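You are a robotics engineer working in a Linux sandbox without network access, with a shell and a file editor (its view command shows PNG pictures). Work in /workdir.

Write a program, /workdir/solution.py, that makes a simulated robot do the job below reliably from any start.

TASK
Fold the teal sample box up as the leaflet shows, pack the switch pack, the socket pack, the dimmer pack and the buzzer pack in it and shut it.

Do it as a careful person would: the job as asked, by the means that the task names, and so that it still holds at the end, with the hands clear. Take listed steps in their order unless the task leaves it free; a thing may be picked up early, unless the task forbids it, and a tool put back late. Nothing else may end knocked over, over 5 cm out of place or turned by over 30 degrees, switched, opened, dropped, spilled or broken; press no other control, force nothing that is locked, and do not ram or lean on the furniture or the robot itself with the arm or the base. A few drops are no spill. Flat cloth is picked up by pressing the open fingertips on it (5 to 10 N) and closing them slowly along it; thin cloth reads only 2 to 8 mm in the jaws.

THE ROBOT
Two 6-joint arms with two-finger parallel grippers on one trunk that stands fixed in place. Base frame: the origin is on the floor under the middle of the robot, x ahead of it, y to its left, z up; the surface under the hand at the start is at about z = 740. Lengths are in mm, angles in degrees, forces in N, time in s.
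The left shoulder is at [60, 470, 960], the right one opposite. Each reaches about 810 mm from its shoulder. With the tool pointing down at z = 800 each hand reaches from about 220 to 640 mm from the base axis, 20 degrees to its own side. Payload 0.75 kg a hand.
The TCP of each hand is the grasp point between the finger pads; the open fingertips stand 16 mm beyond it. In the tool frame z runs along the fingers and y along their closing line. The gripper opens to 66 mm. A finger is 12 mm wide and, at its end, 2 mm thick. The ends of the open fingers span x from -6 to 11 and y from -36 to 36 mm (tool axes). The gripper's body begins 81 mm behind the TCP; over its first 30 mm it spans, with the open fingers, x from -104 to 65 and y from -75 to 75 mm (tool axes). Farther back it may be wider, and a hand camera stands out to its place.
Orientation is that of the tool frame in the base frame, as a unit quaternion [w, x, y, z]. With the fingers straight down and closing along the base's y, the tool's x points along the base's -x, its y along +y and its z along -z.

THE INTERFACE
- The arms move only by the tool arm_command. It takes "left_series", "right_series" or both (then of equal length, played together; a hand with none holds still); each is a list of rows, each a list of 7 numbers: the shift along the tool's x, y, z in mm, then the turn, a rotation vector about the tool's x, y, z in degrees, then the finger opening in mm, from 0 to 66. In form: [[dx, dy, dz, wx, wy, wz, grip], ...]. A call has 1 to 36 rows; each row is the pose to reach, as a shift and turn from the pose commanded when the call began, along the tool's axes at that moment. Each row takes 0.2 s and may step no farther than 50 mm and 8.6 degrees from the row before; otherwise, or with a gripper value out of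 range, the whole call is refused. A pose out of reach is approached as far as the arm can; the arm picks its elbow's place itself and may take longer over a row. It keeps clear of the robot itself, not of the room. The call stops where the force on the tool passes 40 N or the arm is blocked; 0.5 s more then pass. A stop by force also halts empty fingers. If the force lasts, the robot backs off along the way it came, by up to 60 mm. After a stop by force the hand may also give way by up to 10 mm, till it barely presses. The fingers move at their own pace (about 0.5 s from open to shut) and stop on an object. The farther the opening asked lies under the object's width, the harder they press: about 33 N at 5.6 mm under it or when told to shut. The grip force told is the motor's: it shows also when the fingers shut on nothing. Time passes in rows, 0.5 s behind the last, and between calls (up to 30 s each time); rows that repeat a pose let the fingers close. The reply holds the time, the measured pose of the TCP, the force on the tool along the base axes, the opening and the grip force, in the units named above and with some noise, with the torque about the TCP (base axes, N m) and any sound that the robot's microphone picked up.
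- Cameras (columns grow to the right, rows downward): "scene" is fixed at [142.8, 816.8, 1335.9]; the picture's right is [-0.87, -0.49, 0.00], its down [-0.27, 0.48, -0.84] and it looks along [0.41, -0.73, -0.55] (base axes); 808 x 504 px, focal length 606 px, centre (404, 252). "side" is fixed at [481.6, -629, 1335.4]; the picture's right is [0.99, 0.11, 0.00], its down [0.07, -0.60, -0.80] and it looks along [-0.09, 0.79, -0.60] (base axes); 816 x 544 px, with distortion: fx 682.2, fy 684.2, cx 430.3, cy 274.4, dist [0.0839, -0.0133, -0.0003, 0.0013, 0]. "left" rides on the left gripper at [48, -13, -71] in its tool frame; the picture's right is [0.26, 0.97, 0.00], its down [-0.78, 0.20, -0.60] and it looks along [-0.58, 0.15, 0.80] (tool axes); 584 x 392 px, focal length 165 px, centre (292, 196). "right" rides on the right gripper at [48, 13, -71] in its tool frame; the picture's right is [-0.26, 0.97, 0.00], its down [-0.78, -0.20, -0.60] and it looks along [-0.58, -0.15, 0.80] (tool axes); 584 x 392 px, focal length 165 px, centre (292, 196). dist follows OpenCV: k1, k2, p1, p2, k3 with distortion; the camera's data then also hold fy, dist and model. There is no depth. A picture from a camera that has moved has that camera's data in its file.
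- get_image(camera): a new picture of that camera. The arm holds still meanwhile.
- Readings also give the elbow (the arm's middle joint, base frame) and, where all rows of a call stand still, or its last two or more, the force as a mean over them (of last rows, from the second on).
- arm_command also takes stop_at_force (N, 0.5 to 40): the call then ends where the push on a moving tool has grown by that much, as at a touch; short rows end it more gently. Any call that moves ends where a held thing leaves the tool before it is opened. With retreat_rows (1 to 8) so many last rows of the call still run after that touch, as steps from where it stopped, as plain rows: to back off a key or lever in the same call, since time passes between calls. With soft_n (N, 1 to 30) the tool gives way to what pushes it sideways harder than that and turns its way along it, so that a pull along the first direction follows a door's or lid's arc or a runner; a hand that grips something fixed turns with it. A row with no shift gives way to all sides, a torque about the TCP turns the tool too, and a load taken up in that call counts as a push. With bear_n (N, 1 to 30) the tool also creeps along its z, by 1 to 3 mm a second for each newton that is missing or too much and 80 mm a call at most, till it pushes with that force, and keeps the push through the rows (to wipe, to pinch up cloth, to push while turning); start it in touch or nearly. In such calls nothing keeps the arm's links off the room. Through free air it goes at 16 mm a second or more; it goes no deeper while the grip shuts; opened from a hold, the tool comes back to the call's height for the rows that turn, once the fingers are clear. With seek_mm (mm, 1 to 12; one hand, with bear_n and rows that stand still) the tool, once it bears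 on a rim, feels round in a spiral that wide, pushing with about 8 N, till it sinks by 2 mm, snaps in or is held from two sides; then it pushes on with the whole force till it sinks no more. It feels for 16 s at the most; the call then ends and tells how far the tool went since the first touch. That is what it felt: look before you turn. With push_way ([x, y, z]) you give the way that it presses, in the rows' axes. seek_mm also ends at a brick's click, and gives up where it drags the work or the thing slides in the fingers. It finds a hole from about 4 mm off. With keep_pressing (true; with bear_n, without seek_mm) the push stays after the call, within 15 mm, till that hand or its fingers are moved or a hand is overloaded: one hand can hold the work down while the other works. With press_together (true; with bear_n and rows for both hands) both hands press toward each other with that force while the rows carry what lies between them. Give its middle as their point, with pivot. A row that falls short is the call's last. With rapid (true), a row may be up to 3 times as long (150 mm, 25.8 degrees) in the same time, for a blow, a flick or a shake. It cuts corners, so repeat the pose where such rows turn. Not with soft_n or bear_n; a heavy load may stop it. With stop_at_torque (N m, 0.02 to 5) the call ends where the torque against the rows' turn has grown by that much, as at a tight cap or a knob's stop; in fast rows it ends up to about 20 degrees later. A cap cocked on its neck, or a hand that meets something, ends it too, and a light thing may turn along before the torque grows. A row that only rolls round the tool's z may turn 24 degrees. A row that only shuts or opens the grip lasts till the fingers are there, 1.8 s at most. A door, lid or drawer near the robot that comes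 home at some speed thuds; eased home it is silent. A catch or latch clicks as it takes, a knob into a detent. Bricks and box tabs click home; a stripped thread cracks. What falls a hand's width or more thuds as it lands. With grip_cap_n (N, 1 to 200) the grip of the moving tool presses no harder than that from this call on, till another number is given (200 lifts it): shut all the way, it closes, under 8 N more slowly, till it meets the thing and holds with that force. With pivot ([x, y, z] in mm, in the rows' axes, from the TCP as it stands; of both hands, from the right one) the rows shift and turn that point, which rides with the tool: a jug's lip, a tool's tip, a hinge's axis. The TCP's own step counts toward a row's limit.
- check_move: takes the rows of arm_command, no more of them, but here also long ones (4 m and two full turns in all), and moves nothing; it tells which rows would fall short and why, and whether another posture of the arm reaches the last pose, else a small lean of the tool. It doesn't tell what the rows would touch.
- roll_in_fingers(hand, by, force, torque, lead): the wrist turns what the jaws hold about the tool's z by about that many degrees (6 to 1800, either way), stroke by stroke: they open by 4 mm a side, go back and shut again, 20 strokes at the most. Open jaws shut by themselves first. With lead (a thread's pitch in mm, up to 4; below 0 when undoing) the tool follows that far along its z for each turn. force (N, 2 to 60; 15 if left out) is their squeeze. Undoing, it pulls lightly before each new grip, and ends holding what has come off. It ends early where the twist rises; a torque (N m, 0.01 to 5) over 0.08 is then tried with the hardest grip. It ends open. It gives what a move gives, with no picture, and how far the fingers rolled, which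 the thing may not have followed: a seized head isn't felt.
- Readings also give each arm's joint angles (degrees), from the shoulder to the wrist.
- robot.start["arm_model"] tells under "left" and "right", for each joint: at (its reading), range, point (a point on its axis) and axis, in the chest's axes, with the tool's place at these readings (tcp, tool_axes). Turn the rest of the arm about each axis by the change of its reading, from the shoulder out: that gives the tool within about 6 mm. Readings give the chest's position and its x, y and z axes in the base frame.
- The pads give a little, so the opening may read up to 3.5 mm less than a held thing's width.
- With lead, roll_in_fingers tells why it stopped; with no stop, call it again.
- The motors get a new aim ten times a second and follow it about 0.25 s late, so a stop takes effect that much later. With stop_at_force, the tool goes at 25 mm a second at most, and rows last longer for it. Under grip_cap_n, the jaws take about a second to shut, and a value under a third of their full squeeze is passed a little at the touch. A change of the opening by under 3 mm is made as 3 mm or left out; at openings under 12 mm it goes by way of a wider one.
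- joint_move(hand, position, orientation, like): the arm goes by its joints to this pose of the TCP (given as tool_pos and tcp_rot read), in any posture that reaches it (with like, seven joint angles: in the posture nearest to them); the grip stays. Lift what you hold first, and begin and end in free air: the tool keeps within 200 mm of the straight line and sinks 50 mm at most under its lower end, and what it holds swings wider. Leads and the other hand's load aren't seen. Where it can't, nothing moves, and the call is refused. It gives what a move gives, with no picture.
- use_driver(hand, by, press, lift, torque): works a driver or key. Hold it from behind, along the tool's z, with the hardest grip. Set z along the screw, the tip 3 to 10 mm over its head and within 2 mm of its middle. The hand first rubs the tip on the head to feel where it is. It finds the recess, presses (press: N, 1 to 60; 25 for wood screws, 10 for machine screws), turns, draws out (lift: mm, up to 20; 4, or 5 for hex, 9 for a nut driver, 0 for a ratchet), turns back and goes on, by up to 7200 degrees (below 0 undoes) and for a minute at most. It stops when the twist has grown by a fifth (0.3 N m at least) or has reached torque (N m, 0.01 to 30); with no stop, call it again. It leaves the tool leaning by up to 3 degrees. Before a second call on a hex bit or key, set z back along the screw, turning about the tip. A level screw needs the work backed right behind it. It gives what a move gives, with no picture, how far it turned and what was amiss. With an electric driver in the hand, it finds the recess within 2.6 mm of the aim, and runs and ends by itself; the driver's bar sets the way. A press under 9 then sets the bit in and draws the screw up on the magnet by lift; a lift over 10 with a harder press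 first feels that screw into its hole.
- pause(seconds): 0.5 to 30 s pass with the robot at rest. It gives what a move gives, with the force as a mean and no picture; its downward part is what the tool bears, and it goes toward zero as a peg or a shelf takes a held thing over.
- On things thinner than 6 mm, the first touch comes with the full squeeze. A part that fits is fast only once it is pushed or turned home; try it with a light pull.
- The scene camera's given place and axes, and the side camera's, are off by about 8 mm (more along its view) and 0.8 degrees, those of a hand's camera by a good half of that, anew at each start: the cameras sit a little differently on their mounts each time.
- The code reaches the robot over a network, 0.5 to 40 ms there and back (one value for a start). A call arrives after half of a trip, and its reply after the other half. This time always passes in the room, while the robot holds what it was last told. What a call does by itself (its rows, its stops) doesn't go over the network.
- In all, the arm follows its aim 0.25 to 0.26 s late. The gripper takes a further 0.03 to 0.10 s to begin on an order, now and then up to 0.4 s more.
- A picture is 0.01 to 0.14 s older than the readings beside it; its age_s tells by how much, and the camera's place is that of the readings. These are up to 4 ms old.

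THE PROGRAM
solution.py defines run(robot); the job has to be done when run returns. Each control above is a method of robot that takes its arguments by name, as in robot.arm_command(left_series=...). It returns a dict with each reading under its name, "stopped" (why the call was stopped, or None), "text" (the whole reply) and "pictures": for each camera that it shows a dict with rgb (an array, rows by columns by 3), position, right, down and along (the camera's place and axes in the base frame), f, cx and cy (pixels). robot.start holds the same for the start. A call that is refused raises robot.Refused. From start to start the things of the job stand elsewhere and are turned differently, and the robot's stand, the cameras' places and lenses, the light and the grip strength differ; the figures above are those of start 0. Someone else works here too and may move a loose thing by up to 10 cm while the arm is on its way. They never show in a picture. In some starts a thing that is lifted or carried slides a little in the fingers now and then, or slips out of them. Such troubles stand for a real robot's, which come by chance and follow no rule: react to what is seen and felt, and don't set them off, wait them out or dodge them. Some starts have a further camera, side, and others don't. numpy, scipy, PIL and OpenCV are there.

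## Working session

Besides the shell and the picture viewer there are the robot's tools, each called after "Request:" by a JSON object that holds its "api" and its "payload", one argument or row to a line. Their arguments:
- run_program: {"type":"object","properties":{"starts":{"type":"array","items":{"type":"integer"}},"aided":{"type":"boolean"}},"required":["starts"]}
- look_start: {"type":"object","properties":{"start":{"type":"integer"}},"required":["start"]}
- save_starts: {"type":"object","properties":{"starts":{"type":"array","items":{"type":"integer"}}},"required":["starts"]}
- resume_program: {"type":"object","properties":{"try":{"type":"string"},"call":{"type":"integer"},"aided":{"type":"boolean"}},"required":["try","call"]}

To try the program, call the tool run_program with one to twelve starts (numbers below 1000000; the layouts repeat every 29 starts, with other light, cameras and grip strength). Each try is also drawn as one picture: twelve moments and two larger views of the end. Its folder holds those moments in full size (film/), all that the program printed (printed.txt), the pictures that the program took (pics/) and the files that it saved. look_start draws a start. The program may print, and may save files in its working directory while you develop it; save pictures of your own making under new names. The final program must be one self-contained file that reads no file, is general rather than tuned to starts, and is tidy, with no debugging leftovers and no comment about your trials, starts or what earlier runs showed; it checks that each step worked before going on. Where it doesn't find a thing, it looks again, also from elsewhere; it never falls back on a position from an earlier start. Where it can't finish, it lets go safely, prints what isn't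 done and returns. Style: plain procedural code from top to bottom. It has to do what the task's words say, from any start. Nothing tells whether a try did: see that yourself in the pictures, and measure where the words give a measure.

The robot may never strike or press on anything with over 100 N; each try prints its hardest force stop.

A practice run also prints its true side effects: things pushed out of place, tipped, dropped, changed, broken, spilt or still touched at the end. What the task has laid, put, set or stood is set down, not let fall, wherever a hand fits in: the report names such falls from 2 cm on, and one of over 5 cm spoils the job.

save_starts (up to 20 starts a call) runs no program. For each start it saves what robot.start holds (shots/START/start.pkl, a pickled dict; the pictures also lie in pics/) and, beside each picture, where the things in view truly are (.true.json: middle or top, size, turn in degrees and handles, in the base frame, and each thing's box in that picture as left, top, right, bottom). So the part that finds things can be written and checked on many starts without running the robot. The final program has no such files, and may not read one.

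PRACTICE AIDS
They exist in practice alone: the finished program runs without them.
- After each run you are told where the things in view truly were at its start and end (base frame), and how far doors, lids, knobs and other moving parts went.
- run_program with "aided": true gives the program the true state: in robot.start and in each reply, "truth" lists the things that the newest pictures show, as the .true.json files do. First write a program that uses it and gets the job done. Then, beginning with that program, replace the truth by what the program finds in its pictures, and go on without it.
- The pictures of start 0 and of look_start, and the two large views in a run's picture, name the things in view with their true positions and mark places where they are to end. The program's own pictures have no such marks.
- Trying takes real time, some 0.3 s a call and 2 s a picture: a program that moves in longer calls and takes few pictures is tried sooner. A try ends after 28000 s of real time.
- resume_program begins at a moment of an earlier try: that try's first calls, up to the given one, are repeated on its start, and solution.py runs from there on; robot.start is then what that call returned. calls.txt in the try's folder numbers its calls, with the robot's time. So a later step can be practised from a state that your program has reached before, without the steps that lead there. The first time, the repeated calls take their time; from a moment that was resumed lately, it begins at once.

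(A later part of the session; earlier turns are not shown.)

```bash
cd /workdir; cat dev/cal.py dev/ex.py dev/mk.sh dev/dry.py dev/util.py dev/crop.py dev/maps2.py dev/lib0.py
```

```text
import cv2
from scipy.ndimage import map_coordinates
from scipy.optimize import least_squares
HALF=[[0,-175],[29,-175],[30,-178],[61,-178],[62,-175],[78.5,-175],[81.5,-126],[81.5,-119],[85,-119],[88.5,-126.5],[122.3,-126.5],[132.3,-106.3],[132.3,-66],[134.2,-66],[134.2,66],[132.3,66],[132.3,102.8],[122.3,123],[87.5,123],[84,119],[80,119],[79.7,124.9],[88.2,127.1],[95.8,132],[103.2,139.5],[112.4,153],[121.7,171.2],[121.7,224.1],[79.9,240.7],[80,248],[74.7,248.2],[63.1,289],[0,289]]
RC=np.array([[.2563,.9666,0],[-.7759,.2057,-.5964],[-.5765,.1528,.8027]]).T
def mount(rgb,h):
    o=corners(rgb,h);m=0
    for k,ref in ((0,[8.9,0,16]),(1,[-1.3,0,16])):
        r=[RC@np.r_[(o[j][k]-[291.5,195.5])/164.8,1] for j in range(2)];x=np.linalg.lstsq(np.c_[-r[0],r[1]],[0,66.5,0],rcond=None)[0];m=m+(np.array(ref)-(r[0]*x[0]+r[1]*x[1])/2)*(.65,.35)[k]
    R=Rot.from_matrix(RC).as_matrix()
    if h=='right': m=m*[1,-1,1];R=np.diag([1,-1,1])@R@np.diag([-1,1,1])
    return m,R
def outline(H):
    H=np.array(H,float);return np.vstack([H,H[-2:0:-1]*[-1,1]])
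def samples(poly,step=5):
    P=[];Tn=[];I=[]
    for i,(a,b) in enumerate(zip(poly,np.roll(poly,-1,0))):
        L=np.linalg.norm(b-a)
        if L<8: continue
        n=int((L-4)/step)+1
        for t in (np.arange(n)+.5)/n: s=(2+t*(L-4))/L;P.append(a+(b-a)*s);Tn.append((b-a)/L);I.append((i,s))
    return np.array(P),np.array(Tn),np.array(I)
def teal(rgb):
    f=cv2.GaussianBlur(rgb.astype(np.float32),(0,0),0.7);return (f[...,1]+f[...,2])/2-f[...,0]-np.maximum(0,f[...,2]-f[...,1]-15)*1.5,f.max(2)
def pr(R,t,P,c):
    X=(P-t)@R;z=np.where(X[:,2]>5,X[:,2],np.nan);return np.stack([c['cx']-.5+c['f']*X[:,0]/z,c['cy']-.5+c['f']*X[:,1]/z],1)
def track(c,R,t,poly,z=3.0,ranges=(30,20,10,5,3,3)):
    L,V=teal(c['rgb']);P2,T2,I=samples(poly);P=np.c_[P2,np.full(len(P2),z)];Tn=np.c_[T2,np.zeros(len(P2))];N3=np.cross(Tn,[0,0,1.])
    for rg in ranges:
        u=pr(R,t,P,c);d=pr(R,t,P+Tn*.5,c)-u;n=np.stack([d[:,1],-d[:,0]],1);n/=np.linalg.norm(n,axis=1)[:,None];n*=np.sign(((pr(R,t,P+N3*.5,c)-u)*n).sum(1))[:,None]
        ok=np.isfinite(n).all(1)&(u[:,0]>5)&(u[:,0]<578)&(u[:,1]>5)&(u[:,1]<386)
        s=np.arange(-rg-4,rg+4.01,.5);pts=u[ok,None]+n[ok,None]*s[:,None]
        l=map_coordinates(L,[pts[...,1],pts[...,0]],order=1,mode='nearest');v=map_coordinates(V,[pts[...,1],pts[...,0]],order=1,mode='nearest')
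        g=l[:,6:-10]-l[:,10:-6];good=(l[:,:-16]>25)&(l[:,16:]<0.4*l[:,:-16])&(v[:,16:]>0.35*v[:,:-16]);g=np.where(good,g,0)
        k=np.clip(g.argmax(1),1,g.shape[1]-2);ii=np.arange(len(k));a,b,e=g[ii,k-1],g[ii,k],g[ii,k+1];f=(a>0)&(b>8)&(e>0)&(b>=a)&(b>=e)
        off=s[8:-8][k]+.25*(a-e)/np.where(f,a-2*b+e-1e-6,1)
        idx=np.flatnonzero(ok)[f];tg=u[idx]+n[idx]*off[f,None];nn=n[idx]
        if len(idx)<20: return None
        for it in range(4):
            r=((pr(R,t,P[idx],c)-tg)*nn).sum(1);J=np.zeros((len(r),6))
            for j in range(6):
                dx=np.zeros(6);dx[j]=.01;J[:,j]=(((pr(rv(dx[3:])@R,t+dx[:3],P[idx],c)-tg)*nn).sum(1)-r)/.01
            w=1/(1+(r/(rg/6))**2);H=J.T@(J*w[:,None])+np.eye(6)*.01;dx=-np.linalg.solve(H,J.T@(w*r));R=rv(dx[3:])@R;t=t+dx[:3]
    return dict(R=R,t=t,P=P[idx],tg=tg,n=nn,r=r,I=I[idx],cov=np.linalg.inv(H),N3=N3[idx])
def fit_line(g,a,b,rg):
    d=(b-a)/np.linalg.norm(b-a);n=np.array([d[1],-d[0]]);t=np.linspace(0,1,max(6,int(np.linalg.norm(b-a))))[:,None];s=np.arange(-rg-1,rg+1.01,.25)
    p=(a+(b-a)*t)[:,None]+n*s[:,None];v=map_coordinates(g,[p[...,1],p[...,0]],order=1);gr=v[:,8:]-v[:,:-8];k=np.clip(gr.argmax(1),1,gr.shape[1]-2);i=np.arange(len(k))
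    A,Bq,C=gr[i,k-1],gr[i,k],gr[i,k+1];off=s[4:-4][k]+np.clip(.125*(A-C)/(A-2*Bq+C-1e-6),-.25,.25);w=np.clip(Bq,0,40)
    X=np.c_[np.ones(len(t)),t];co=np.array([np.median(off),0])
    for it in range(6): ww=w/(1+((off-X@co)/.4)**2)+1e-6;co=np.linalg.solve(X.T@(X*ww[:,None]),X.T@(ww*off))
    return a+n*co[0],b+n*(co[0]+co[1])
def cross(l,m):
    H=lambda p:np.r_[p,1];x=np.cross(np.cross(H(l[0]),H(l[1])),np.cross(H(m[0]),H(m[1])));return x[:2]/x[2]
def corners(rgb,h):
    if h=='right': rgb=rgb[:,::-1]
    v=cv2.GaussianBlur(rgb.max(2).astype(np.float32),(0,0),.7);out=[]
    for A0,B,C,D in (((236,152),(0,11),(-28,72),(-70,9)),((346,180),(-6,12),(2,62),(55,31))):
        A0=np.array(A0,float);B,C,D=(np.array(x,float) for x in (B,C,D));segs=[(D,0*D),(0*B,B),(B,C)] if A0[0]<292 else [(C,B),(B,0*B),(0*D,D)]
        P=[];N=[]
        for a,b in segs:
            d=(b-a)/np.linalg.norm(b-a);L=min(np.linalg.norm(b-a),35)
            for t in np.linspace(1,L-1,12): P.append((a+d*t) if np.linalg.norm(a)<np.linalg.norm(b) else b-d*t);N.append([d[1],-d[0]])
        P=np.array(P);N=np.array(N);G=np.mgrid[-26:27,-26:27].reshape(2,-1).T+A0;S_=lambda q:np.log(map_coordinates(v,[q[...,1],q[...,0]],order=1)+15)
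        sc=np.clip(S_(G[:,None]+P+2.5*N)-S_(G[:,None]+P-2.5*N),-.2,.5).mean(1);A=G[sc.argmax()]
        ls=[]
        for a,b in segs:
            l=(A+a+(b-a)*.08,A+a+(b-a)*.92) if np.linalg.norm(b-a)>20 else (A+a+(b-a)*.2,A+a+(b-a)*.8)
            for rg in (6 if np.linalg.norm(b-a)>20 else 3,2): l=fit_line(v,*l,rg)
            ls.append(l)
        if A0[0]>292: ls=ls[::-1]
        out.append((cross(ls[0],ls[1]),cross(ls[1],ls[2]),cross(ls[0],ls[2]),ls,sc.max()))
    return out

def campose(h,q=None):
    c=S[h];p,R=fk(h,(c['qm'] if q is None else q)+c['off']);return R@c['Rm'],p+R@c['m']
def calib_shot(h):
    c=shot(h);o,B=S['box'];R,t=campose(h)
    k=track(c,B.T@R,B.T@(t-o),outline(HALF),ranges=(24,16,10,5,3,3))
    if k is None or len(k['r'])<60 or np.median(np.abs(k['r']))>.25: print('calib miss',h);return
    S['obs'].append((h,S[h]['qm'].copy(),k['t'],k['R'],np.linalg.cholesky(np.linalg.inv(k['cov']*.3**2+np.diag([.25,.25,.25,.05,.05,.05])**2)).T,S['bi']))
    calib_solve()
def calib_solve():
    def res(x):
        out=[]
        for h,q,t,R,L,bi in S['obs']:
            a=x[:12] if h=='left' else x[12:24];b=x[25+3*bi:28+3*bi];B=Rz(b[2]);p,Rt=fk(h,q+a[:6])
            out.append(L@np.r_[B.T@(p+Rt@(S[h]['m0']+a[9:12])-[b[0],b[1],740+x[24]])-t,lg(B.T@Rt@rv(a[6:9])@S[h]['Rm0']@R.T)])
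        sd=[.7,.7,.7,2.5,2.5,2.5,.45,.45,.45,.4,.3,.5]
        return np.r_[np.concatenate(out),x[:24]/np.tile(sd,2),x[24]/.5,(x[25:]-S['x'][25:])/30]
    f=least_squares(res,S['x'],loss='soft_l1',f_scale=2,max_nfev=12);x=S['x']=f.x
    for h,a in (('left',x[:12]),('right',x[12:24])): S[h].update(off=a[:6].copy(),Rm=rv(a[6:9])@S[h]['Rm0'],m=S[h]['m0']+a[9:12])
    S['box']=(np.array([x[-3],x[-2],740+x[24]]),Rz(x[-1]));S['cres']=f.fun[:6*len(S['obs'])].reshape(-1,6)
def calibrate(robot,b):
    for h in HANDS:
        m,R=mount(robot.start['pictures'][h]['rgb'],h);S[h].update(m=m,m0=m,Rm=R,Rm0=R)
    S.update(obs=[],bi=0,x=np.r_[np.zeros(25),b],box=(np.array([b[0],b[1],740.]),Rz(b[2])))
    for h in HANDS: calib_shot(h)
    for h in HANDS:
        s=SGN[h];go(**{HANDS[s>0]:[([330,-s*300,950],DOWN,66)]})
        for (x,y,z),a,t,roll in (((400,200,870),0,0,0),((430,120,830),.7,.4,-70),((380,60,820),.7,-.5,30),((380,260,830),-.2,.4,70),((440,200,820),.2,-.5,-30),((370,60,840),.2,.2,100)):
            p=np.array([x,y if s>0 else 60-y*.45,z],float);rad=unit([p[0]-60,p[1]-s*470,0]);tan=np.cross(EZ,rad)
            R=frame(-EZ+rad*(a+.3*(s<0))+tan*t*s,tan)@Rz(roll*s);jgo(h,p,R,66,hold=1);calib_shot(h)
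        go(**{h:[(pose(h)[0]+[0,0,60],pose(h)[1],66)]});jgo(h,np.array([330,s*300,950.]),DOWN,66)
    print('cal',np.round(S['x'],2).tolist(),np.round(np.abs(S['cres']).max(1),1))
def save_state(): print('STATE',repr(pickle.dumps({k:S[k] for k in ('left','right','box')}).hex()))
def truepose():
    T={t['name'].replace('teal sample box','').strip():t for t in (S['r'].get('truth') or [])}
    c=np.array(T['']['centre'][:2]);num=0j
    for n,a in (('lid',1j),('back wall',1j),('front wall',-1j),('inner wall',-1j),('left side',-1),('right side',1)):
        if n in T: v=np.array(T[n]['centre'][:2])-c;v=complex(*v)/a;num+=v*abs(v)*np.sign((v*np.exp(-1j*np.radians(T['']['yaw']))).real)
    return np.r_[c,np.degrees(np.angle(num))]
def sync():
    t=truepose()
    if 'gauge' not in S: o,B=S['box'];S['gauge']=np.r_[o[:2],np.degrees(np.arctan2(B[1,0],B[0,0]))]-t
    t=t+S['gauge'];S['box']=(np.r_[t[:2],S['box'][0][2]],Rz(t[2]))
def st(tag,h='left'):
    T={t['name']:t for t in (S['r'].get('truth') or [])};b=T['teal sample box'];o,B=S['box'];m,M=meas(h);w=S['r'][h+'_width']
    f=lambda v:' '.join(f'{x:.0f}' for x in v)
    print(f"{tag}: +[{f(B.T@(m+M@(TIP+[0,w/2,0])-o))}] -[{f(B.T@(m+M@(TIP-[0,w/2,0])-o))}] w{w:.1f} | {f(truepose())} z{b['centre'][2]-740:.0f} t{b['tilt']}",chg(T),*[l for l in S['r']['text'].split('\n') if any(w in l for w in ('click','thud','sound','heard'))])
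def sd(a): return np.sin(np.radians(a))
def cd(a): return np.cos(np.radians(a))
def hp(p,z,y,g,gc=None,f=0):
    o,B=S['box'];R=B@frame(z,y);return (o+B@np.array(p,float)-R@(TIP+[0,f*g/2,0]),R,g if gc is None else gc)
def flap(c,d,s):
    c=np.array(c,float);d=np.array(d,float)
    return lambda u,z,a,g,gc=None:hp(c+d*u+EZ*z,d*sd(a)-EZ*cd(a),-s*(d*cd(a)+EZ*sd(a)),g,gc,s)
def fold_path(L,t0,t1):
    ua=max(L*cd(t0)+sd(t0)*(1.5-.114*L)-(63.2 if t0<12 else 61),-L-4);a=-2.1 if t0<8 else 0;r=np.linspace(1,L,50);out=[];t=t0
    while True:
        X=r*cd(t)+1.5*sd(t)-ua;Z=r*sd(t)-1.5*cd(t)-1.5+(t<12)*.5
        if not out: e0=max(0,Z[-1]*cd(a)-X[-1]*sd(a))
        elif t-a<60: a=np.degrees(np.arctan2(Z[-1],X[-1])-np.arcsin(e0/np.hypot(X[-1],Z[-1])))
        else: a+=np.clip(min(40,np.degrees(np.arctan2(Z[33],X[33])))-a,-2,1)
        e=Z*cd(a)-X*sd(a);g=(X*cd(a)+Z*sd(a)-.114*e)[e>=min(0,e.max())].max()-1
        out.append((t,a,g))
        if t>=t1 or a>41 or X[-1]*cd(a)+Z[-1]*sd(a)<2.5: return ua,out
        t+=1
def cycle(h,c,d,s,L,t0,t1,tag='',hi=None):
    ua,path=fold_path(L,t0,t1);P=flap(c,d,s);D=S['box'][1]@np.array(d,float);_,a0,g=path[0];big=path[-1][0]>95
    go(**{h:([P(ua,hi,a0,66)] if hi else [])+[P(ua,7,a0,66)]},grip_cap_n=14 if big else 8);settle(h,.8,2)
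    go(**{h:[P(ua-.5,4,a0,66)]},push={h:-10*EZ})
    go(**{h:[P(ua,4,a0,g,g-5)]},push={h:-10*EZ-2*D},hold=2);st(tag+f' close {g:.0f}',h)
    way=path[:0:-4][::-1];t,a,g=way[-1]
    go(**{h:[P(ua,4,a,g,max(0,g-4)) for t,a,g in way]},push={h:-(16 if big else 11)*EZ-3*D});st(tag+f' up {t:.0f} {g:.0f}',h)
    back=[w for w in way[::-2] if w[0]>.55*t+3];t,a,g=back[-1];g1=min(66,g+10)
    go(**{h:[P(ua,4,a,g) for t,a,g in back]},push={h:-8*EZ})
    go(**{h:[P(ua,8,a,g,min(66,g+2)),P(ua,9,a,g1),P(ua-10*sd(a),9+10*cd(a),a,g1),P(ua,L*sd(t)+12,0,66)]});st(tag+' rest',h)
def relook(h,tag=''):
    c=shot(h);o,B=S['box'];R,t=campose(h);k=track(c,B.T@R,B.T@(t-o),outline(HALF),ranges=(16,10,5,3,3))
    M=R@k['R'].T;B1=Rz(np.degrees(np.arctan2(M[1,0],M[0,0])));o1=t-B1@k['t']
    print(tag,'look',np.round(B.T@(o1-o),1),np.round(lg(B.T@M),2),len(k['r']))
    S['box']=(np.r_[o1[:2],o[2]],B1)
def ang(n):
    return [t['now'] for t in S['r']['truth'] if t['name']=='teal sample box '+{v:k for k,v in SHORT.items()}[n]][0]
def lean(az,a):
    d=np.array([cd(az),sd(az),0]);return -d*sd(a)-EZ*cd(a),np.cross(EZ,d)
def hold(h,p,az,a,F=14,s=1):
    z,y=lean(az,a);p=np.array(p,float);y=y*s
    P=lambda k:hp(p+k*EZ+[0,0,5*sd(a)],z,y,0)
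    jgo(h,*P(90)[:2],0);go(**{h:[P(5)]});settle(h,1,2);go(**{h:[P(1)]},push={h:-F*EZ});st('hold',h)
def unhold(h,up=70):
    p,R=pose(h);go(**{h:[(p+up*EZ,R,0)]})
def shift(h,sx,to):
    P=lambda z,g:hp([sx*(86 if g else 84),0,z],-EZ,[-1,0,0],g)
    jgo(h,*P(80,40));go(**{h:[P(18,40)]},grip_cap_n=20);settle(h,1,2);go(**{h:[P(18,0)]},hold=5);st('pinch',h)
    S['box']=(np.r_[to[:2],S['box'][0][2]],Rz(to[2]));go(**{h:[P(18,0)]},step=14,astep=4);go(**{h:[P(18,40),P(80,40)]});st('moved',h)
def near(h,w,f=0,axis=False,lim=590):
    p,R,g=w;at=TIP+[0,f*g/2,0];t=p+R@at;sh=np.array([60,470.*SGN[h],960])
    ax=unit(np.cross(-R[:,2],sh-t))
    if axis: ax=R[:,1]*np.sign(ax@R[:,1])
    for a in np.arange(0,50,.5):
        R1=rv(ax*a)@R;p1=t-R1@at
        if np.linalg.norm(p1-R1[:,2]*HAND-sh)<lim: break
    return p1,R1,g

def margin(h,ws,other=None):
    ot=HANDS[h=='left'];o=spheres(ot,S[ot]['qd']+S[ot]['off'],S[ot]['g']) if other is None else other;m=99;last=None
    for p,R,g in ws:
        q=ik(h,p,R)
        if q is None or (last is not None and np.abs(q-last).max()>150): return -99
        m=min(m,*gaps(spheres(h,q,g),o),(q-QLO).min(),(QHI-q).min());last=q
    return m

def hpose(p,az,a,s,k=0):
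    z,y=lean(az,a);return hp(np.array(p,float)+[0,0,k+5*sd(a)],z,y*s,0)
def ear(h,sx,sy,tmax=150,z=20,r=42):
    def P(t,s,g=0,dz=0,out=0):
        n=np.array([sx*cd(t),sy*sd(t),0]);p=np.array([sx*(85-r*sd(t)+out),sy*(65.7+r*cd(t)),z+dz])
        return near(h,hp(p,-EZ,s*n,g),0,True)
    W={s:[P(0,s,34,0,9)]+[P(t,s) for t in range(0,tmax+1,15)] for s in (1,-1)};opts=[];far=np.array([[0,0,5000,1.]])
    for x in (-65,0,65):
      for az in range(-170,-60,20):
        for a in (30,38,46):
          for hs in (-1,1):
            k=([x,-163,3],az,a,hs);w=hpose(*k)
            if margin('right',[w,hpose(*k,70)],far)<5 or (hs>0 and a>30): continue
            o=spheres('right',ik('right',*w[:2]),0)
            opts+=[(min(margin(h,W[s],o),25)+3*(k==S.get('hk')),s,k) for s in W]
    m,s,k=max(opts,key=lambda o:o[0]);print(round(m),s,k)
    if k!=S.get('hk'):
        if S.get('hk'): jgo(h,*hp([0,80,100],-EZ,[0,1,0],16));unhold('right')
        hold('right',k[0],k[1],k[2],s=k[3]);S['hk']=k
    jgo(h,*P(0,s,34,55,9));go(**{h:[P(0,s,34,0,9)]},grip_cap_n=30);go(**{h:[P(0,s,0,0,4)]+[P(0,s)]*4});st('pinch',h)
    go(**{h:[P(t,s) for t in range(0,91,6)]});st('  90',h)
    go(**{h:[P(t,s) for t in range(96,tmax+1,6)]},hold=1);st(' max',h)
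    go(**{h:[P(t,s) for t in range(tmax,77,-6)]+[P(80,s,12),P(80,s,16,0,3),P(80,s,16,55,5)]});st('rest',h)


def iwpoint(h1,h2,h3,rho=40):
    d=lambda a:np.array([-cd(a),sd(a)]);return np.array([-69,1.5])+50*d(h1)+7*d(h1+h2)+rho*d(h1+h2+h3)+1.5*d(h1+h2+h3-90)
def RP(x,side,a,lam,g=0,f=1,sq=0):
    R=Ry(-side)@Rx(lam);v=np.array([0,a[0],a[1]]);return hp(v+[x,0,0],R@-EZ,R@[0,1,0],g,max(0,g-sq),f)
def roll(T0,x=0,side=0):
    hold('left',[20,30,3],110,25,F=16,s=1)
    e=iwpoint(0,T0,0,52);z0=max(4,e[1]-16);Q=lambda a:RP(x,side,a,25)
    jgo('right',*Q([e[0]-14,z0+60]));go(right=[Q([e[0]-14,z0]),Q([e[0]+2,z0])],grip_cap_n=30)
    go(right=[Q(iwpoint(h1,h2,h3)+[dy,0]) for h1,h2,h3,dy in ((10,T0,3,-5),(20,T0+3,6,-3),(30,T0+8,9,-1),(45,35,12,0),(60,42,12,0))]);st('60','right')
    def P(y,z,lam,yb): return RP(x,side,[y,z],lam,min(66,(y-yb)/cd(lam)),1)
    for k in ((-64,84,32,-94),(-54,76,36,-84),(-48,68,36,-79),(-44,60,34,-77),(-42,52,32,-76),(-42,44,28,-75),(-45,36,22,-74)):
        go(right=[P(*k)]);st(str(k),'right')
    mark('w135')
    p,R_=pose('left');go(left=[(p-R_[:,2]*100,R_,0)]);st('free','right')
    for k in ((-50,34,12,-72),(-55,36,5,-71),(-59,38,0,-70.5)):
        go(right=[P(*k)],hold=1);st(str(k),'right')
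    mark('shut')
    for z in (30,22,14):
        go(right=[P(-59.5,z,0,-70.5)],hold=1);st(str(z),'right')
    mark('slid');print(S['r']['text'])
def servo(h,ws,f=0,n=1,lim=10,gain=.8,**kw):
    c=S[h];b=c.get('bias',np.zeros(3))
    for i in range(n):
        go(**{h:[(p+b,R,g) for p,R,g in (ws if i==0 else ws[-1:])]},free=False,**kw);p,R,g=ws[-1];m,M=meas(h)
        e=p+R@(TIP+[0,f*g/2,0])-m-M@(TIP+[0,f*g/2,0]);b=b+gain*e;b*=min(1,lim/np.linalg.norm(b));c['bias']=b
        if np.linalg.norm(e)<1: break

def seat(h):
    T=lambda k:hp([0,-64.5,54+k],-EZ,[S.get('ss',-1),0,0],60)
    jgo(h,*T(40));go(**{h:[T(6)]});settle(h)
    for F in (10,18):
        go(**{h:[T(0)]},push={h:-F*EZ},hold=1);st(f'F{F}',h)
    go(**{h:[T(30)]})
def pitch(h,t,g=0,up=0,dn=0):
    R=Rx(-t);c=np.array([0,69,1.5]);return hp(c+R@([0,-65.5,14+up]-c)-dn*EZ,R@-EZ,R@[0,1,0],g)
def lidsync():
    T={t['name'].replace('teal sample box','').strip():t for t in (S['r'].get('truth') or [])};a=np.array(T['lid']['centre'][:2])-T['back wall']['centre'][:2]
    yaw=np.degrees(np.arctan2(a[1],a[0]))-90;B=Rz(yaw+S['gauge'][2]);S['box']=(np.r_[np.array(T['lid']['centre'][:2])+S['gauge'][:2]-(B@[0,183.5,0])[:2],S['box'][0][2]],B)

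def chg(T):
    o=S.setdefault('last',{});out=[]
    for n,s in SHORT.items():
        t=T.get('teal sample box '+n)
        if t and abs(t['now']-o.get(s,0))>=1: o[s]=t['now'];out.append(f"{s}={t['now']:.0f}")
    return ' '.join(out)
def ear2(h,sx,sy,t0,tmax=170,z=30,r=42):
    def P(t,s,g=0,dz=0):
        n=np.array([sx*cd(t),sy*sd(t),0]);p=np.array([sx*(84.5-r*sd(t)),sy*(65.7+r*cd(t)),z+dz])
        return hp(p,-EZ,s*n,g)
    m,s=max((margin(h,[P(t0,s,30,50)]+[P(t,s) for t in np.arange(t0,tmax+1,10)]),s) for s in (1,-1));print(m,s)
    jgo(h,*P(t0,s,30,55));go(**{h:[P(t0,s,30)]},grip_cap_n=30);go(**{h:[P(t0,s)]},hold=4);st('pinch',h)
    go(**{h:[P(t,s) for t in np.arange(t0,tmax+1,6)]},hold=1);st(' max',h)
    go(**{h:[P(t,s) for t in np.arange(tmax,85,-6)]+[P(88,s,12),P(88,s,20),P(88,s,20,55)]});st('rest',h)
def fwhold(x=-20,side=26,lam=0,z=25):
    Q=lambda zz,g:RP(x,side,[-65.5,zz],lam,g,0)
    jgo('right',*Q(90,36));go(right=[Q(z,36)],grip_cap_n=200);settle('right');go(right=[Q(z,0)],hold=4);st('fwhold','right')
    return Q
def lidtip(b,phi,l=100,el=45,s=1,g=50,x=0,off=4,bw=None):
    d=lambda a:np.array([0,cd(a),sd(a)]);p=np.array([x,69,1.5])+50.4*d(b)+l*d(b+phi)+off*d(b+phi-90)
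    return hp(p,-d(el),[s,0,0],g)
def lidA(b,phi,l,a=37,g=60):
    d=lambda t:np.array([0,cd(t),sd(t)]);p=np.array([0,69,1.5])+50.4*d(b)+l*d(b+phi)+2.5*d(b+phi-90)
    return hp(p,-d(90-a),d(-a),g,g,-1)
def lidB(a,g=60):
    d=lambda t:np.array([0,cd(t),sd(t)]);return hp([0,71.5,38],-d(90-a),d(-a),g,g,1)
def sty(y,z,el=45): return hp([0,y,z],[0,cd(el),-sd(el)],[1,0,0],30)
#!/bin/bash
# usage: mk.sh [-s run name] files...
cd /workdir/dev
if [ "$1" = "-s" ]; then
python3 -c "
import glob,pickle
f=glob.glob('/workdir/runs/$2*/state_$3.pkl')[0];b=open(f,'rb').read();print('STATE=%r'%b.hex())
import sys;print('resume',f.split('/')[-2],pickle.loads(b)['n'],file=sys.stderr)" > ../solution.py; shift 3
else : > ../solution.py; fi
cat "$@" >> ../solution.py
# dry run of solution.py against a perfect robot (kinematics only); usage: dry.py  (needs embedded STATE)
import runpy,numpy as np,copy,os
os.chdir('/tmp');G=runpy.run_path('/workdir/solution.py');g=G['run'].__globals__
class Rb:
    def arm_command(s,**a):
        S=g['S'];r=dict(S['r']);r['stopped']=None;r['text']=''
        for h in ('left','right'):
            if h+'_series' in a:
                rows=np.array(a[h+'_series']);d=np.diff(np.vstack([np.zeros(7),rows]),axis=0)
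                if np.linalg.norm(d[:,:3],axis=1).max()>50: print('long row')
                p0,R0=g['fk'](h,S[h]['qc']);w=rows[-1];q=g['ik'](h,p0+R0@w[:3],R0@g['rv'](w[3:6]),S[h]['qc'])+(g['ELO']+g['EHI'])/2;p,R=g['fk'](h,q)
                x=g['Rot'].from_matrix(R).as_quat();r.update({h+'_tool_pos':list(p),h+'_tcp_rot':[x[3],*x[:3]],h+'_joint angles':list(np.insert(q,2,0)),h+'_width':w[6]})
        return r
    def pause(s,**a): return g['S']['r']
g["ang"]=lambda n,it=iter([30,62,93]*5):next(it)
for n in ('shot','relook','mark','dump','st','sync'): g[n]=lambda *a,**k:None
G['run'](Rb());print('dry ok')
import numpy as np, cv2, json, glob, pickle
def load(s):
    d=pickle.load(open(f'/workdir/shots/{s}/start.pkl','rb'))
    T={}
    for f in glob.glob(f'/workdir/shots/{s}/pics/*.true.json'):
        for t in json.load(open(f))['things']: T[t['name']]=t
    return d,T
def project(c,P):
    P=np.asarray(P,float)
    d=P-np.asarray(c['position'])
    x=d@np.asarray(c['right']);y=d@np.asarray(c['down']);z=d@np.asarray(c['along'])
    z=np.where(z>1,z,np.nan)
    x=x/z;y=y/z
    if c.get('dist') is not None:
        k1,k2,p1,p2,k3=c['dist'];r2=x*x+y*y
        k=1+k1*r2+k2*r2*r2+k3*r2**3
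        x,y=x*k+2*p1*x*y+p2*(r2+2*x*x),y*k+p1*(r2+2*y*y)+2*p2*x*y
    return np.stack([c['cx']+c['f']*x,c['cy']+c.get('fy',c['f'])*y],-1)
def ortho(c,o,yaw,xr,yr,z,res):
    xs=np.arange(xr[0],xr[1],res);ys=np.arange(yr[1],yr[0],-res)
    X,Y=np.meshgrid(xs,ys);a=np.radians(yaw)
    P=np.stack([o[0]+X*np.cos(a)-Y*np.sin(a),o[1]+X*np.sin(a)+Y*np.cos(a),np.full_like(X,z)],-1)
    uv=np.nan_to_num(project(c,P),nan=-1).astype(np.float32)
    return cv2.remap(c['rgb'],uv[...,0],uv[...,1],cv2.INTER_CUBIC)
def save(p,im): cv2.imwrite(p,im[...,::-1])
# crop.py <run> <files...> : crops each picture round the teal pixels, writes tmp/a.png
import sys,glob,os,numpy as np,cv2
run=sorted(glob.glob('/workdir/runs/*'),key=os.path.getmtime)[-1] if sys.argv[1]=='last' else sorted(glob.glob('/workdir/runs/'+sys.argv[1]+'*'))[0]
fs=sorted(f for f in glob.glob(run+'/pics/*.png') if not os.path.basename(f).startswith('000'))
sel=sys.argv[2];fs=eval('fs['+sel+']') if ':' in sel else [fs[int(i)] for i in sel.split(',')];cols=int(sys.argv[3]) if len(sys.argv)>3 else 2
W=int(sys.argv[4]) if len(sys.argv)>4 else 520;ims=[]
for f in fs:
    im=cv2.imread(f);g=im.astype(int);m=((g[...,1]-g[...,2]>25)&(g[...,0]-g[...,2]>20)&(abs(g[...,0]-g[...,1])<25)).astype(np.uint8)
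    n,l,s,c=cv2.connectedComponentsWithStats(cv2.dilate(m,np.ones((9,9))));k=1+s[1:,4].argmax() if n>1 else 0;x,y,w,h=s[k,:4]
    r=int(max(w,h/.75)/2+15);cx,cy=x+w//2,y+h//2;im=cv2.getRectSubPix(im,(2*r,int(1.5*r)),(float(cx),float(cy)))
    im=cv2.resize(im,(W,int(W*.75)),interpolation=cv2.INTER_CUBIC);im=(255*(im/255.)**0.75).astype(np.uint8)
    cv2.putText(im,os.path.basename(f)[:-4],(4,16),0,0.5,(0,255,255),1);ims.append(im)
while len(ims)%cols: ims.append(ims[0]*0)
cv2.imwrite('/workdir/tmp/a.png',np.vstack([np.hstack(ims[i:i+cols]) for i in range(0,len(ims),cols)]))
from util import *
exec(open('kin.py').read());HALF=eval(open('cal.py').read().split('HALF=')[1].split('\n')[0]);H=np.array(HALF,float);OUT=np.vstack([H,H[-2:0:-1]*[-1,1]])
def boxpose(T):
    c=np.array(T['teal sample box']['centre'][:2]);n,k=[(n,k) for n,k in (('lid',1),('inner wall',-1),('back wall',1),('front wall',-1)) if 'teal sample box '+n in T][0];v=k*(np.array(T['teal sample box '+n]['centre'][:2])-c);return np.r_[c,np.degrees(np.arctan2(v[1],v[0]))-90]
if __name__=='__main__':
  ims=[];res=3.0
  for s in range(29):
    d,T=load(s)
    A=[ortho(d['pictures'][c],(0,0),-90,(-620,460),(100,850),740,res) for c in ('scene','side') if c in d['pictures']]
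    g=[a.astype(int).max(2) for a in A];im=np.where((g[0]>=g[-1])[...,None],A[0],A[-1]).copy();im=np.clip(im*1.3,0,255).astype(np.uint8)
    f=lambda P:np.c_[(620-P[:,1])/res,(850-P[:,0])/res].round().astype(np.int32)
    b=boxpose(T);cv2.polylines(im,[f(OUT@Rz(b[2])[:2,:2].T+b[:2])],True,(0,255,255),1);cv2.polylines(im,[f(OUT+[395,150])],True,(255,255,0),1)
    for n,t in T.items():
        if 'teal' in n or 'centre' not in t: continue
        sz=np.array(t['size'][:2])/2;cv2.polylines(im,[f((np.array([[1,1],[1,-1],[-1,-1],[-1,1]])*sz)@Rz(t['yaw'])[:2,:2].T+t['centre'][:2])],True,(255,255,255) if 'pack' in n else (255,0,255),1)
    cv2.line(im,*map(tuple,f(np.array([[200,600],[200,-600.]]))),(255,0,0),1);cv2.putText(im,str(s),(5,20),0,0.7,(255,255,0),2);ims.append(im)
  ims.append(ims[0]*0);save('../tmp/a.png',np.vstack([np.hstack(ims[i*5:i*5+5]) for i in range(6)]))
  print(sorted({n for s in range(29) for n in load(s)[1] if 'teal' not in n}))
import numpy as np, time, pickle
from scipy.spatial.transform import Rotation as Rot
def q2R(q): return Rot.from_quat([q[1],q[2],q[3],q[0]]).as_matrix()
def rv(v): return Rot.from_rotvec(np.radians(v)).as_matrix()
def lg(R): return np.degrees(Rot.from_matrix(R).as_rotvec())
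S={}
def init(robot):
    S['robot']=robot; r=robot.start; S['r']=r
    for h in ('left','right'):
        S[h]=dict(p=np.array(r[h+'_tool_pos'],float),R=q2R(r[h+'_tcp_rot']),g=r[h+'_width'])
def rows_to(h,wps,step=25,astep=6):
    c=S[h];p,R,g=c['p'],c['R'],c['g'];out=[]
    for p1,R1,g1 in wps:
        p1=np.array(p1,float);w=lg(R.T@R1)
        n=max(1,int(np.ceil(max(np.linalg.norm(p1-p)/step,np.linalg.norm(w)/astep))))
        for i in range(1,n+1): out.append((p+(p1-p)*i/n,R@rv(w*i/n),g1))
        p,R,g=p1,R1,g1
    return out
def go(step=25,astep=6,hold=0,left=None,right=None,**kw):
    P={h:rows_to(h,w,step,astep) for h,w in (('left',left),('right',right)) if w}
    n=max(len(v) for v in P.values())+hold
    for h in P: P[h]+= [P[h][-1]]*(n-len(P[h]))
    for k in range(0,n,36):
        a={}
        for h in P:
            c=S[h]; a[h+'_series']=[[float(x) for x in (*(c['R'].T@(p-c['p'])),*lg(c['R'].T@R),g)] for p,R,g in P[h][k:k+36]]
        r=S['robot'].arm_command(**a,**kw); S['r']=r
        for h in P:
            p,R,g=P[h][k:k+36][-1]; S[h]=dict(p=p,R=R,g=g)
        if r['stopped']:
            print('STOP',r['stopped'])
            for h in P: S[h]['p']=np.array(r[h+'_tool_pos'],float);S[h]['R']=q2R(r[h+'_tcp_rot'])
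            break
    return r
def rep(h,tag=''):
    r=S['r'];c=S[h]
    print(tag,h,'t',r['time_s'],'pos',r[h+'_tool_pos'],'err',np.round(np.array(r[h+'_tool_pos'])-c['p'],1),'rerr',np.round(lg(q2R(r[h+'_tcp_rot'])@c['R'].T),1),'F',r[h+'_ft_force'],'w',r[h+'_width'])
DOWN=np.array([[-1,0,0],[0,1,0],[0,0,-1.]])
```

```bash
cd /workdir; cat dev/v1.py dev/v2.py dev/v3.py dev/v4.py; ls runs | tail -30; ls runs/047_start16 runs/047_start16/*| head -60
```

```text
from kin import *; from util import *
from scipy.ndimage import map_coordinates
np.set_printoptions(precision=2,suppress=True,linewidth=160)
HALF=[(0,-175),(29,-175),(30,-178),(61,-178),(62,-175),(79,-175),(79,-119),(83,-119),(85.5,-124),(123,-124),(133,-105),(134,-66),(134,66),(133,103),(123,121),(85.5,121),(82,119),(80,124),(91,128),(102,138),(112,153),(121,173),(121,226),(80,241),(80,247),(74,247),(63,289),(0,289)]
def outline(H):
    H=np.array(H,float);return np.vstack([H,H[-2:0:-1]*[-1,1]])
def samples(poly,step=5):
    P=[];Tn=[];I=[]
    for i,(a,b) in enumerate(zip(poly,np.roll(poly,-1,0))):
        L=np.linalg.norm(b-a)
        if L<8: continue
        n=int((L-4)/step)+1
        for t in (np.arange(n)+.5)/n: s=(2+t*(L-4))/L;P.append(a+(b-a)*s);Tn.append((b-a)/L);I.append((i,s))
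    return np.array(P),np.array(Tn),np.array(I)
def teal(rgb):
    f=cv2.GaussianBlur(rgb.astype(np.float32),(0,0),0.7);return (f[...,1]+f[...,2])/2-f[...,0]-np.maximum(0,f[...,2]-f[...,1]-15)*1.5,f.max(2)
def pr(R,t,P,c):
    X=(P-t)@R;z=np.where(X[:,2]>5,X[:,2],np.nan);return np.stack([c['cx']-.5+c['f']*X[:,0]/z,c['cy']-.5+c['f']*X[:,1]/z],1)
def track(c,R,t,poly,z=3.0,ranges=(30,20,10,5,3,3)):
    L,V=teal(c['rgb']);P2,T2,I=samples(poly);P=np.c_[P2,np.full(len(P2),z)];Tn=np.c_[T2,np.zeros(len(P2))];N3=np.cross(Tn,[0,0,1.])
    for rg in ranges:
        u=pr(R,t,P,c);d=pr(R,t,P+Tn*.5,c)-u;n=np.stack([d[:,1],-d[:,0]],1);n/=np.linalg.norm(n,axis=1)[:,None];n*=np.sign(((pr(R,t,P+N3*.5,c)-u)*n).sum(1))[:,None]
        ok=np.isfinite(n).all(1)&(u[:,0]>5)&(u[:,0]<578)&(u[:,1]>5)&(u[:,1]<386)
        s=np.arange(-rg-4,rg+4.01,.5);pts=u[ok,None]+n[ok,None]*s[:,None]
        l=map_coordinates(L,[pts[...,1],pts[...,0]],order=1,mode='nearest');v=map_coordinates(V,[pts[...,1],pts[...,0]],order=1,mode='nearest')
        g=l[:,6:-10]-l[:,10:-6];good=(l[:,:-16]>25)&(l[:,16:]<0.4*l[:,:-16])&(v[:,16:]>0.35*v[:,:-16]);g=np.where(good,g,0)
        k=np.clip(g.argmax(1),1,g.shape[1]-2);ii=np.arange(len(k));a,b,e=g[ii,k-1],g[ii,k],g[ii,k+1];f=(a>0)&(b>8)&(e>0)&(b>=a)&(b>=e)
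        off=s[8:-8][k]+.25*(a-e)/np.where(f,a-2*b+e-1e-6,1)
        idx=np.flatnonzero(ok)[f];tg=u[idx]+n[idx]*off[f,None];nn=n[idx]
        if len(idx)<20: return None
        for it in range(4):
            r=((pr(R,t,P[idx],c)-tg)*nn).sum(1);J=np.zeros((len(r),6))
            for j in range(6):
                dx=np.zeros(6);dx[j]=.01;J[:,j]=(((pr(rv(dx[3:])@R,t+dx[:3],P[idx],c)-tg)*nn).sum(1)-r)/.01
            w=1/(1+(r/(rg/6))**2);H=J.T@(J*w[:,None])+np.eye(6)*.01;dx=-np.linalg.solve(H,J.T@(w*r));R=rv(dx[3:])@R;t=t+dx[:3]
    return dict(R=R,t=t,P=P[idx],tg=tg,n=nn,r=r,I=I[idx],cov=np.linalg.inv(H),N3=N3[idx])
def boxpose(truth):
    T={t['name']:t for t in truth};b=T['teal sample box'];return np.array([*b['centre'][:2],740.]),Rz(b['yaw'])
if __name__=='__main__':
    out=[];ims=[]
    for run in ('008_start22','008_start44'):
        for i,l in enumerate(pickle.load(open(f'../runs/{run}/log.pkl','rb'))):
            c=l['pic']
            try: o,B=boxpose(l['truth'])
            except KeyError: pass
            R0=B.T@np.column_stack([c['right'],c['down'],c['along']]);R0=Rot.from_matrix(R0).as_matrix();t0=B.T@(c['position']-o)
            f=track(c,R0,t0,outline(HALF))
            if f is None: continue
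            f.update(run=run,l=l,o=o,B=B);out.append(f)
            if i%6==0: print(run,i,len(f['r']),np.round(np.median(np.abs(f['r'])),2),B@(f['t']-t0),B@lg(f['R']@R0.T),np.sqrt(np.diag(f['cov'])))
    pickle.dump(out,open('../tmp/fits.pkl','wb'))
    # mean ortho picture
    res=0.4;xs=np.arange(0,150,res);ys=np.arange(300,-190,-res);X,Y=np.meshgrid(xs,ys);acc=np.zeros(X.shape+(3,));W=np.zeros(X.shape)
    for f in out:
      if np.median(np.abs(f['r']))>0.6: continue
      for sg in (1,-1):
        c=f['l']['pic'];P=np.stack([sg*X.ravel(),Y.ravel(),np.full(X.size,3.)],1);u=np.nan_to_num(pr(f['R'],f['t'],P,c),nan=-9).astype(np.float32).reshape(X.shape+(2,))
        im=cv2.remap(c['rgb'],u[...,0],u[...,1],cv2.INTER_CUBIC);d=np.linalg.norm(P-f['t'],axis=1).reshape(X.shape)
        w=(u[...,0]>3)*(u[...,0]<580)*(u[...,1]>3)*(u[...,1]<150)*(f['t'][2]/d**2*100)**4;acc+=im*w[...,None];W+=w
    im=(acc/(W[...,None]+1e-12)).astype(np.uint8)
    for p in HALF: cv2.circle(im,(int(p[0]/res),int((300-p[1])/res)),2,(255,0,0),-1)
    for x in range(0,150,20): cv2.putText(im,str(x),(int(x/res),12),0,.4,(255,255,0));cv2.line(im,(int(x/res),0),(int(x/res),20),(255,255,0))
    for y in range(-180,300,20): cv2.putText(im,str(y),(12,int((300-y)/res)+4),0,.4,(255,255,0));cv2.line(im,(0,int((300-y)/res)),(10,int((300-y)/res)),(255,255,0))
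    save('../tmp/a.png',cv2.resize(np.hstack([im[:612],im[612:1224]]),None,fx=1.8,fy=1.8,interpolation=cv2.INTER_CUBIC))
from v1 import *
HALF=np.array([(0,-175),(29,-175),(30,-178),(61,-178),(62,-175),(79,-175),(81,-126),(81,-119),(84,-119),(87.5,-124.5),(123,-124.5),(133,-105),(133,-66),(134,-66),(134,66),(132.5,66),(132.5,103),(122.5,123),(87.5,123),(84,119),(80,119),(80,124),(88,127),(96,132),(103,139),(112,153),(121.5,171),(121.5,225),(80,241),(80,248),(74,248),(63,289),(0,289)],float)
F=pickle.load(open('../tmp/fits.pkl','rb'))
F=[f for f in F if len(f['r'])>110 and np.median(np.abs(f['r']))<0.4]
for it in range(5):
    poly=outline(HALF);n=len(HALF);H=np.eye(2*n)*0.3;g=np.zeros(2*n);rs=[]
    for f in F:
        c=f['l']['pic'];k=track(c,f['R'],f['t'],poly,ranges=(4,3))
        if k is None: continue
        f.update(k);P=f['P'];fn=lambda R,t,P:((pr(R,t,P,c)-f['tg'])*f['n']).sum(1);r=fn(f['R'],f['t'],P);rs.append(r)
        Jc=np.stack([(fn(rv(d[3:])@f['R'],f['t']+d[:3],P)-r)/.01 for d in np.eye(6)*.01],1)
        Jx=np.stack([(fn(f['R'],f['t'],P+d)-r)/.01 for d in np.eye(3)[:2]*.01],1);Jv=np.zeros((len(r),2*n))
        for m,(i,s) in enumerate(f['I']):
            for v,w in ((int(i),1-s),((int(i)+1)%len(poly),s)):
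                sg=1 if v<n else -1;vv=v if v<n else 2*n-2-v;Jv[m,2*vv]+=w*sg*Jx[m,0];Jv[m,2*vv+1]+=w*Jx[m,1]
        w=1/(1+(r/.5)**2);A=Jc.T@(Jc*w[:,None]);Bm=Jc.T@(Jv*w[:,None]);H+=Jv.T@(Jv*w[:,None])-Bm.T@np.linalg.solve(A,Bm);g+=Jv.T@(w*r)-Bm.T@np.linalg.solve(A,Jc.T@(w*r))
    for j in (0,2*n-2,1,2*n-1): H[j,j]+=1e6
    H+=np.eye(2*n)*3
    HALF-=np.linalg.solve(H,g).reshape(-1,2);print(np.median(np.abs(np.concatenate(rs))))
print(np.round(HALF,1).tolist())
from v1 import *
def fit_line(g,a,b,rg):
    d=(b-a)/np.linalg.norm(b-a);n=np.array([d[1],-d[0]]);t=np.linspace(0,1,max(6,int(np.linalg.norm(b-a))))[:,None];s=np.arange(-rg-1,rg+1.01,.25)
    p=(a+(b-a)*t)[:,None]+n*s[:,None];v=map_coordinates(g,[p[...,1],p[...,0]],order=1);gr=v[:,8:]-v[:,:-8];k=np.clip(gr.argmax(1),1,gr.shape[1]-2);i=np.arange(len(k))
    A,Bq,C=gr[i,k-1],gr[i,k],gr[i,k+1];off=s[4:-4][k]+np.clip(.125*(A-C)/(A-2*Bq+C-1e-6),-.25,.25);w=np.clip(Bq,0,40)
    X=np.c_[np.ones(len(t)),t];co=np.array([np.median(off),0])
    for it in range(6): ww=w/(1+((off-X@co)/.4)**2)+1e-6;co=np.linalg.solve(X.T@(X*ww[:,None]),X.T@(ww*off))
    return a+n*co[0],b+n*(co[0]+co[1])
def cross(l,m):
    H=lambda p:np.r_[p,1];x=np.cross(np.cross(H(l[0]),H(l[1])),np.cross(H(m[0]),H(m[1])));return x[:2]/x[2]
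def corners(rgb,h):
    if h=='right': rgb=rgb[:,::-1]
    v=cv2.GaussianBlur(rgb.max(2).astype(np.float32),(0,0),.7);out=[]
    for A0,B,C,D in (((236,152),(0,11),(-28,72),(-70,9)),((346,180),(-6,12),(2,62),(55,31))):
        A0=np.array(A0,float);B,C,D=(np.array(x,float) for x in (B,C,D));segs=[(D,0*D),(0*B,B),(B,C)] if A0[0]<292 else [(C,B),(B,0*B),(0*D,D)]
        P=[];N=[]
        for a,b in segs:
            d=(b-a)/np.linalg.norm(b-a);L=min(np.linalg.norm(b-a),35)
            for t in np.linspace(1,L-1,12): P.append((a+d*t) if np.linalg.norm(a)<np.linalg.norm(b) else b-d*t);N.append([d[1],-d[0]])
        P=np.array(P);N=np.array(N);G=np.mgrid[-26:27,-26:27].reshape(2,-1).T+A0;S_=lambda q:np.log(map_coordinates(v,[q[...,1],q[...,0]],order=1)+15)
        sc=np.clip(S_(G[:,None]+P+2.5*N)-S_(G[:,None]+P-2.5*N),-.2,.5).mean(1);A=G[sc.argmax()]
        ls=[]
        for a,b in segs:
            l=(A+a+(b-a)*.08,A+a+(b-a)*.92) if np.linalg.norm(b-a)>20 else (A+a+(b-a)*.2,A+a+(b-a)*.8)
            for rg in (6 if np.linalg.norm(b-a)>20 else 3,2): l=fit_line(v,*l,rg)
            ls.append(l)
        if A0[0]>292: ls=ls[::-1]
        out.append((cross(ls[0],ls[1]),cross(ls[1],ls[2]),cross(ls[0],ls[2]),ls,sc.max()))
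    return out
if __name__=='__main__':
    ims=[];R=np.array([[.2563,.9666,0],[-.7759,.2057,-.5964],[-.5765,.1528,.8027]]).T;rows=[]
    for s in range(29):
      for h in SGN:
        d,T=load(s);rgb=d['pictures'][h]['rgb'];o=corners(rgb,h);row=[]
        for k in range(3):
            r=[R@np.r_[(o[j][k]-[291.5,195.5])/164.8,1] for j in range(2)];x=np.linalg.lstsq(np.c_[-r[0],r[1]],[0,66,0],rcond=None)[0];row+=list((r[0]*x[0]+r[1]*x[1])/2)
        rows.append(row+[o[0][4],o[1][4]])
        if len(ims)<12:
            im=(rgb if h=='left' else rgb[:,::-1])[125:265,150:420];im=cv2.resize((255*(im/255.)**.6).astype(np.uint8),None,fx=2,fy=2)
            for j in range(2):
                for l in o[j][3]: cv2.line(im,*[tuple(np.round((p-[150,125]+.5)*2-.5).astype(int)) for p in l],(255,0,0))
            ims.append(im)
    rows=np.array(rows);print('mean',np.median(rows,0)+[48,-12.7,-71]*3 .__index__() if 0 else np.mean(rows[:,:9],0)+np.tile([48,-12.7,-71],3),'sd',rows.std(0));print('B-A',np.median(rows[:,3:6]-rows[:,:3],0),np.std(rows[:,3:6]-rows[:,:3],0),'X-A',np.median(rows[:,6:9]-rows[:,:3],0),np.std(rows[:,6:9]-rows[:,:3],0),rows[:,9:].min(0))
    save('../tmp/a.png',np.vstack([np.hstack(ims[i:i+3]) for i in range(0,9,3)]))
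from v3 import *; from plot import scatter
from scipy.optimize import least_squares
HALF=[[0,-175],[29,-175],[30,-178],[61,-178],[62,-175],[78.5,-175],[81.5,-126],[81.5,-119],[85,-119],[88.5,-126.5],[122.3,-126.5],[132.3,-106.3],[132.3,-66],[134.2,-66],[134.2,66],[132.3,66],[132.3,102.8],[122.3,123],[87.5,123],[84,119],[80,119],[79.7,124.9],[88.2,127.1],[95.8,132],[103.2,139.5],[112.4,153],[121.7,171.2],[121.7,224.1],[79.9,240.7],[80,248],[74.7,248.2],[63.1,289],[0,289]]
RC=np.array([[.2563,.9666,0],[-.7759,.2057,-.5964],[-.5765,.1528,.8027]]).T
def mount(rgb,h):
    o=corners(rgb,h);m=0
    for k,ref in ((0,[8.9,0,16]),(1,[-1.3,0,16])):
        r=[RC@np.r_[(o[j][k]-[291.5,195.5])/164.8,1] for j in range(2)];x=np.linalg.lstsq(np.c_[-r[0],r[1]],[0,66.5,0],rcond=None)[0];m=m+(np.array(ref)-(r[0]*x[0]+r[1]*x[1])/2)*(.65,.35)[k]
    R=Rot.from_matrix(RC).as_matrix()
    if h=='right': m=m*[1,-1,1];R=np.diag([1,-1,1])@R@np.diag([-1,1,1])
    return m,R
def grav(h,q):
    def U(q):
        p,R,e,w=fk(h,q,True);return 9.81e-3*(0.8*(e[2]+960)/2+1.2*(e[2]+w[2])/2+0.9*(w[2]+R[2,2]*85-R[2,0]*8))
    return np.array([-(U(q+d)-U(q-d))/np.radians(.02) for d in np.eye(6)*.01])
if __name__=='__main__':
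  F=pickle.load(open('../tmp/fits.pkl','rb'));P=[]
  for run in ('008_start22','008_start44'):
    for h in SGN:
        G=[f for f in F if f['run']==run and f['l']['cam']==h]
        ms=[mount(f['l']['pic']['rgb'],h)[0] for f in G if f['l']['r'][h+'_width']>65];m=np.median(ms,0);Rm=mount(G[0]['l']['pic']['rgb'],h)[1];print(run,h,'mount',m,np.median(np.abs(ms-m),0))
        D=[]
        for f in G:
            k=track(f['l']['pic'],f['R'],f['t'],outline(HALF),ranges=(8,4,3))
            if k is None or len(k['r'])<70 or np.median(np.abs(k['r']))>.2: continue
            q=q6(f['l']['r'],h);D.append((q,f['o']+f['B']@k['t'],f['B']@k['R'],np.linalg.cholesky(np.linalg.inv(k['cov']*.3**2+np.diag([.3,.3,.3,.05,.05,.05])**2)).T,f['B'],grav(h,q),f['o']))
        for mode in (0,1,2):
            def res(x,raw=False):
                out=[]
                for q,t,R,L,B,tau,o in D:
                    p,Rt=fk(h,q+x[:6]+(mode>0)*x[6:12]*tau+(mode>1)*x[12:18]*np.tanh(tau/.05));Rb=Rz(x[23]);t1=o+Rb@(t-o)+[x[21],x[22],0]
                    e=np.r_[B.T@(p+Rt@m-t1),B.T@lg(Rt@rv(x[18:21])@Rm@(Rb@R).T)];out.append(np.r_[p-(t1-Rb@R@(rv(x[18:21])@Rm).T@m),e[3:]] if raw else L@e)
                return np.array(out) if raw else np.r_[np.concatenate(out),x[:6]/3,x[6:12]/3,x[12:18]/2,x[18:21]/.4,x[21:]/.4]
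            x=least_squares(res,np.zeros(24),loss='soft_l1').x;e=res(x,True)
            print(' mode',mode,len(D),'off',x[:6],'c',x[6:12],'bl',x[12:18],'cam',x[18:21],'\n    rms',np.sqrt((e**2).mean(0)),'med',np.median(np.abs(e),0))
        dq=np.array([ik(h,t-R@Rm.T@m,R@Rm.T,q)-q for q,t,R,*_ in D]);tau=np.array([d[5] for d in D])
        for j in range(6): P.append((f'{h[0]}{j}',[(tau[:,j] if j else [d[0][0] for d in D],dq[:,j])]))
  scatter(P,'../tmp/a.png',sz=260)
018_start16
019_start16
020_start16
021_start16
022_start16
023_start16
024_start16
025_start16
026_start16
027_start16
028_start16
029_start16
030_start16
031_start16
032_start16
033_start16
034_start16
035_start16
036_start16
037_start16
038_start16
039_start16
040_start16
041_start16
042_start16
043_start16
044_start16
045_start16
046_start16
047_start16
runs/047_start16/calls.txt
runs/047_start16/film.png
runs/047_start16/printed.txt
runs/047_start16/solution.py

runs/047_start16:
calls.txt
film
film.png
pics
printed.txt
solution.py

runs/047_start16/film:
00_760s.png
01_760s.png
02_800s.png
03_800s.png
04_800s.png
05_851s.png
06_851s.png
07_902s.png
08_902s.png
09_902s.png
10_902s.png
11_902s.png

runs/047_start16/pics:
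469_right.json
469_right.png
473_left.json
473_left.png
475_left.json
475_left.png
478_left.json
478_left.png
480_left.json
480_left.png
483_left.json
483_left.png
```

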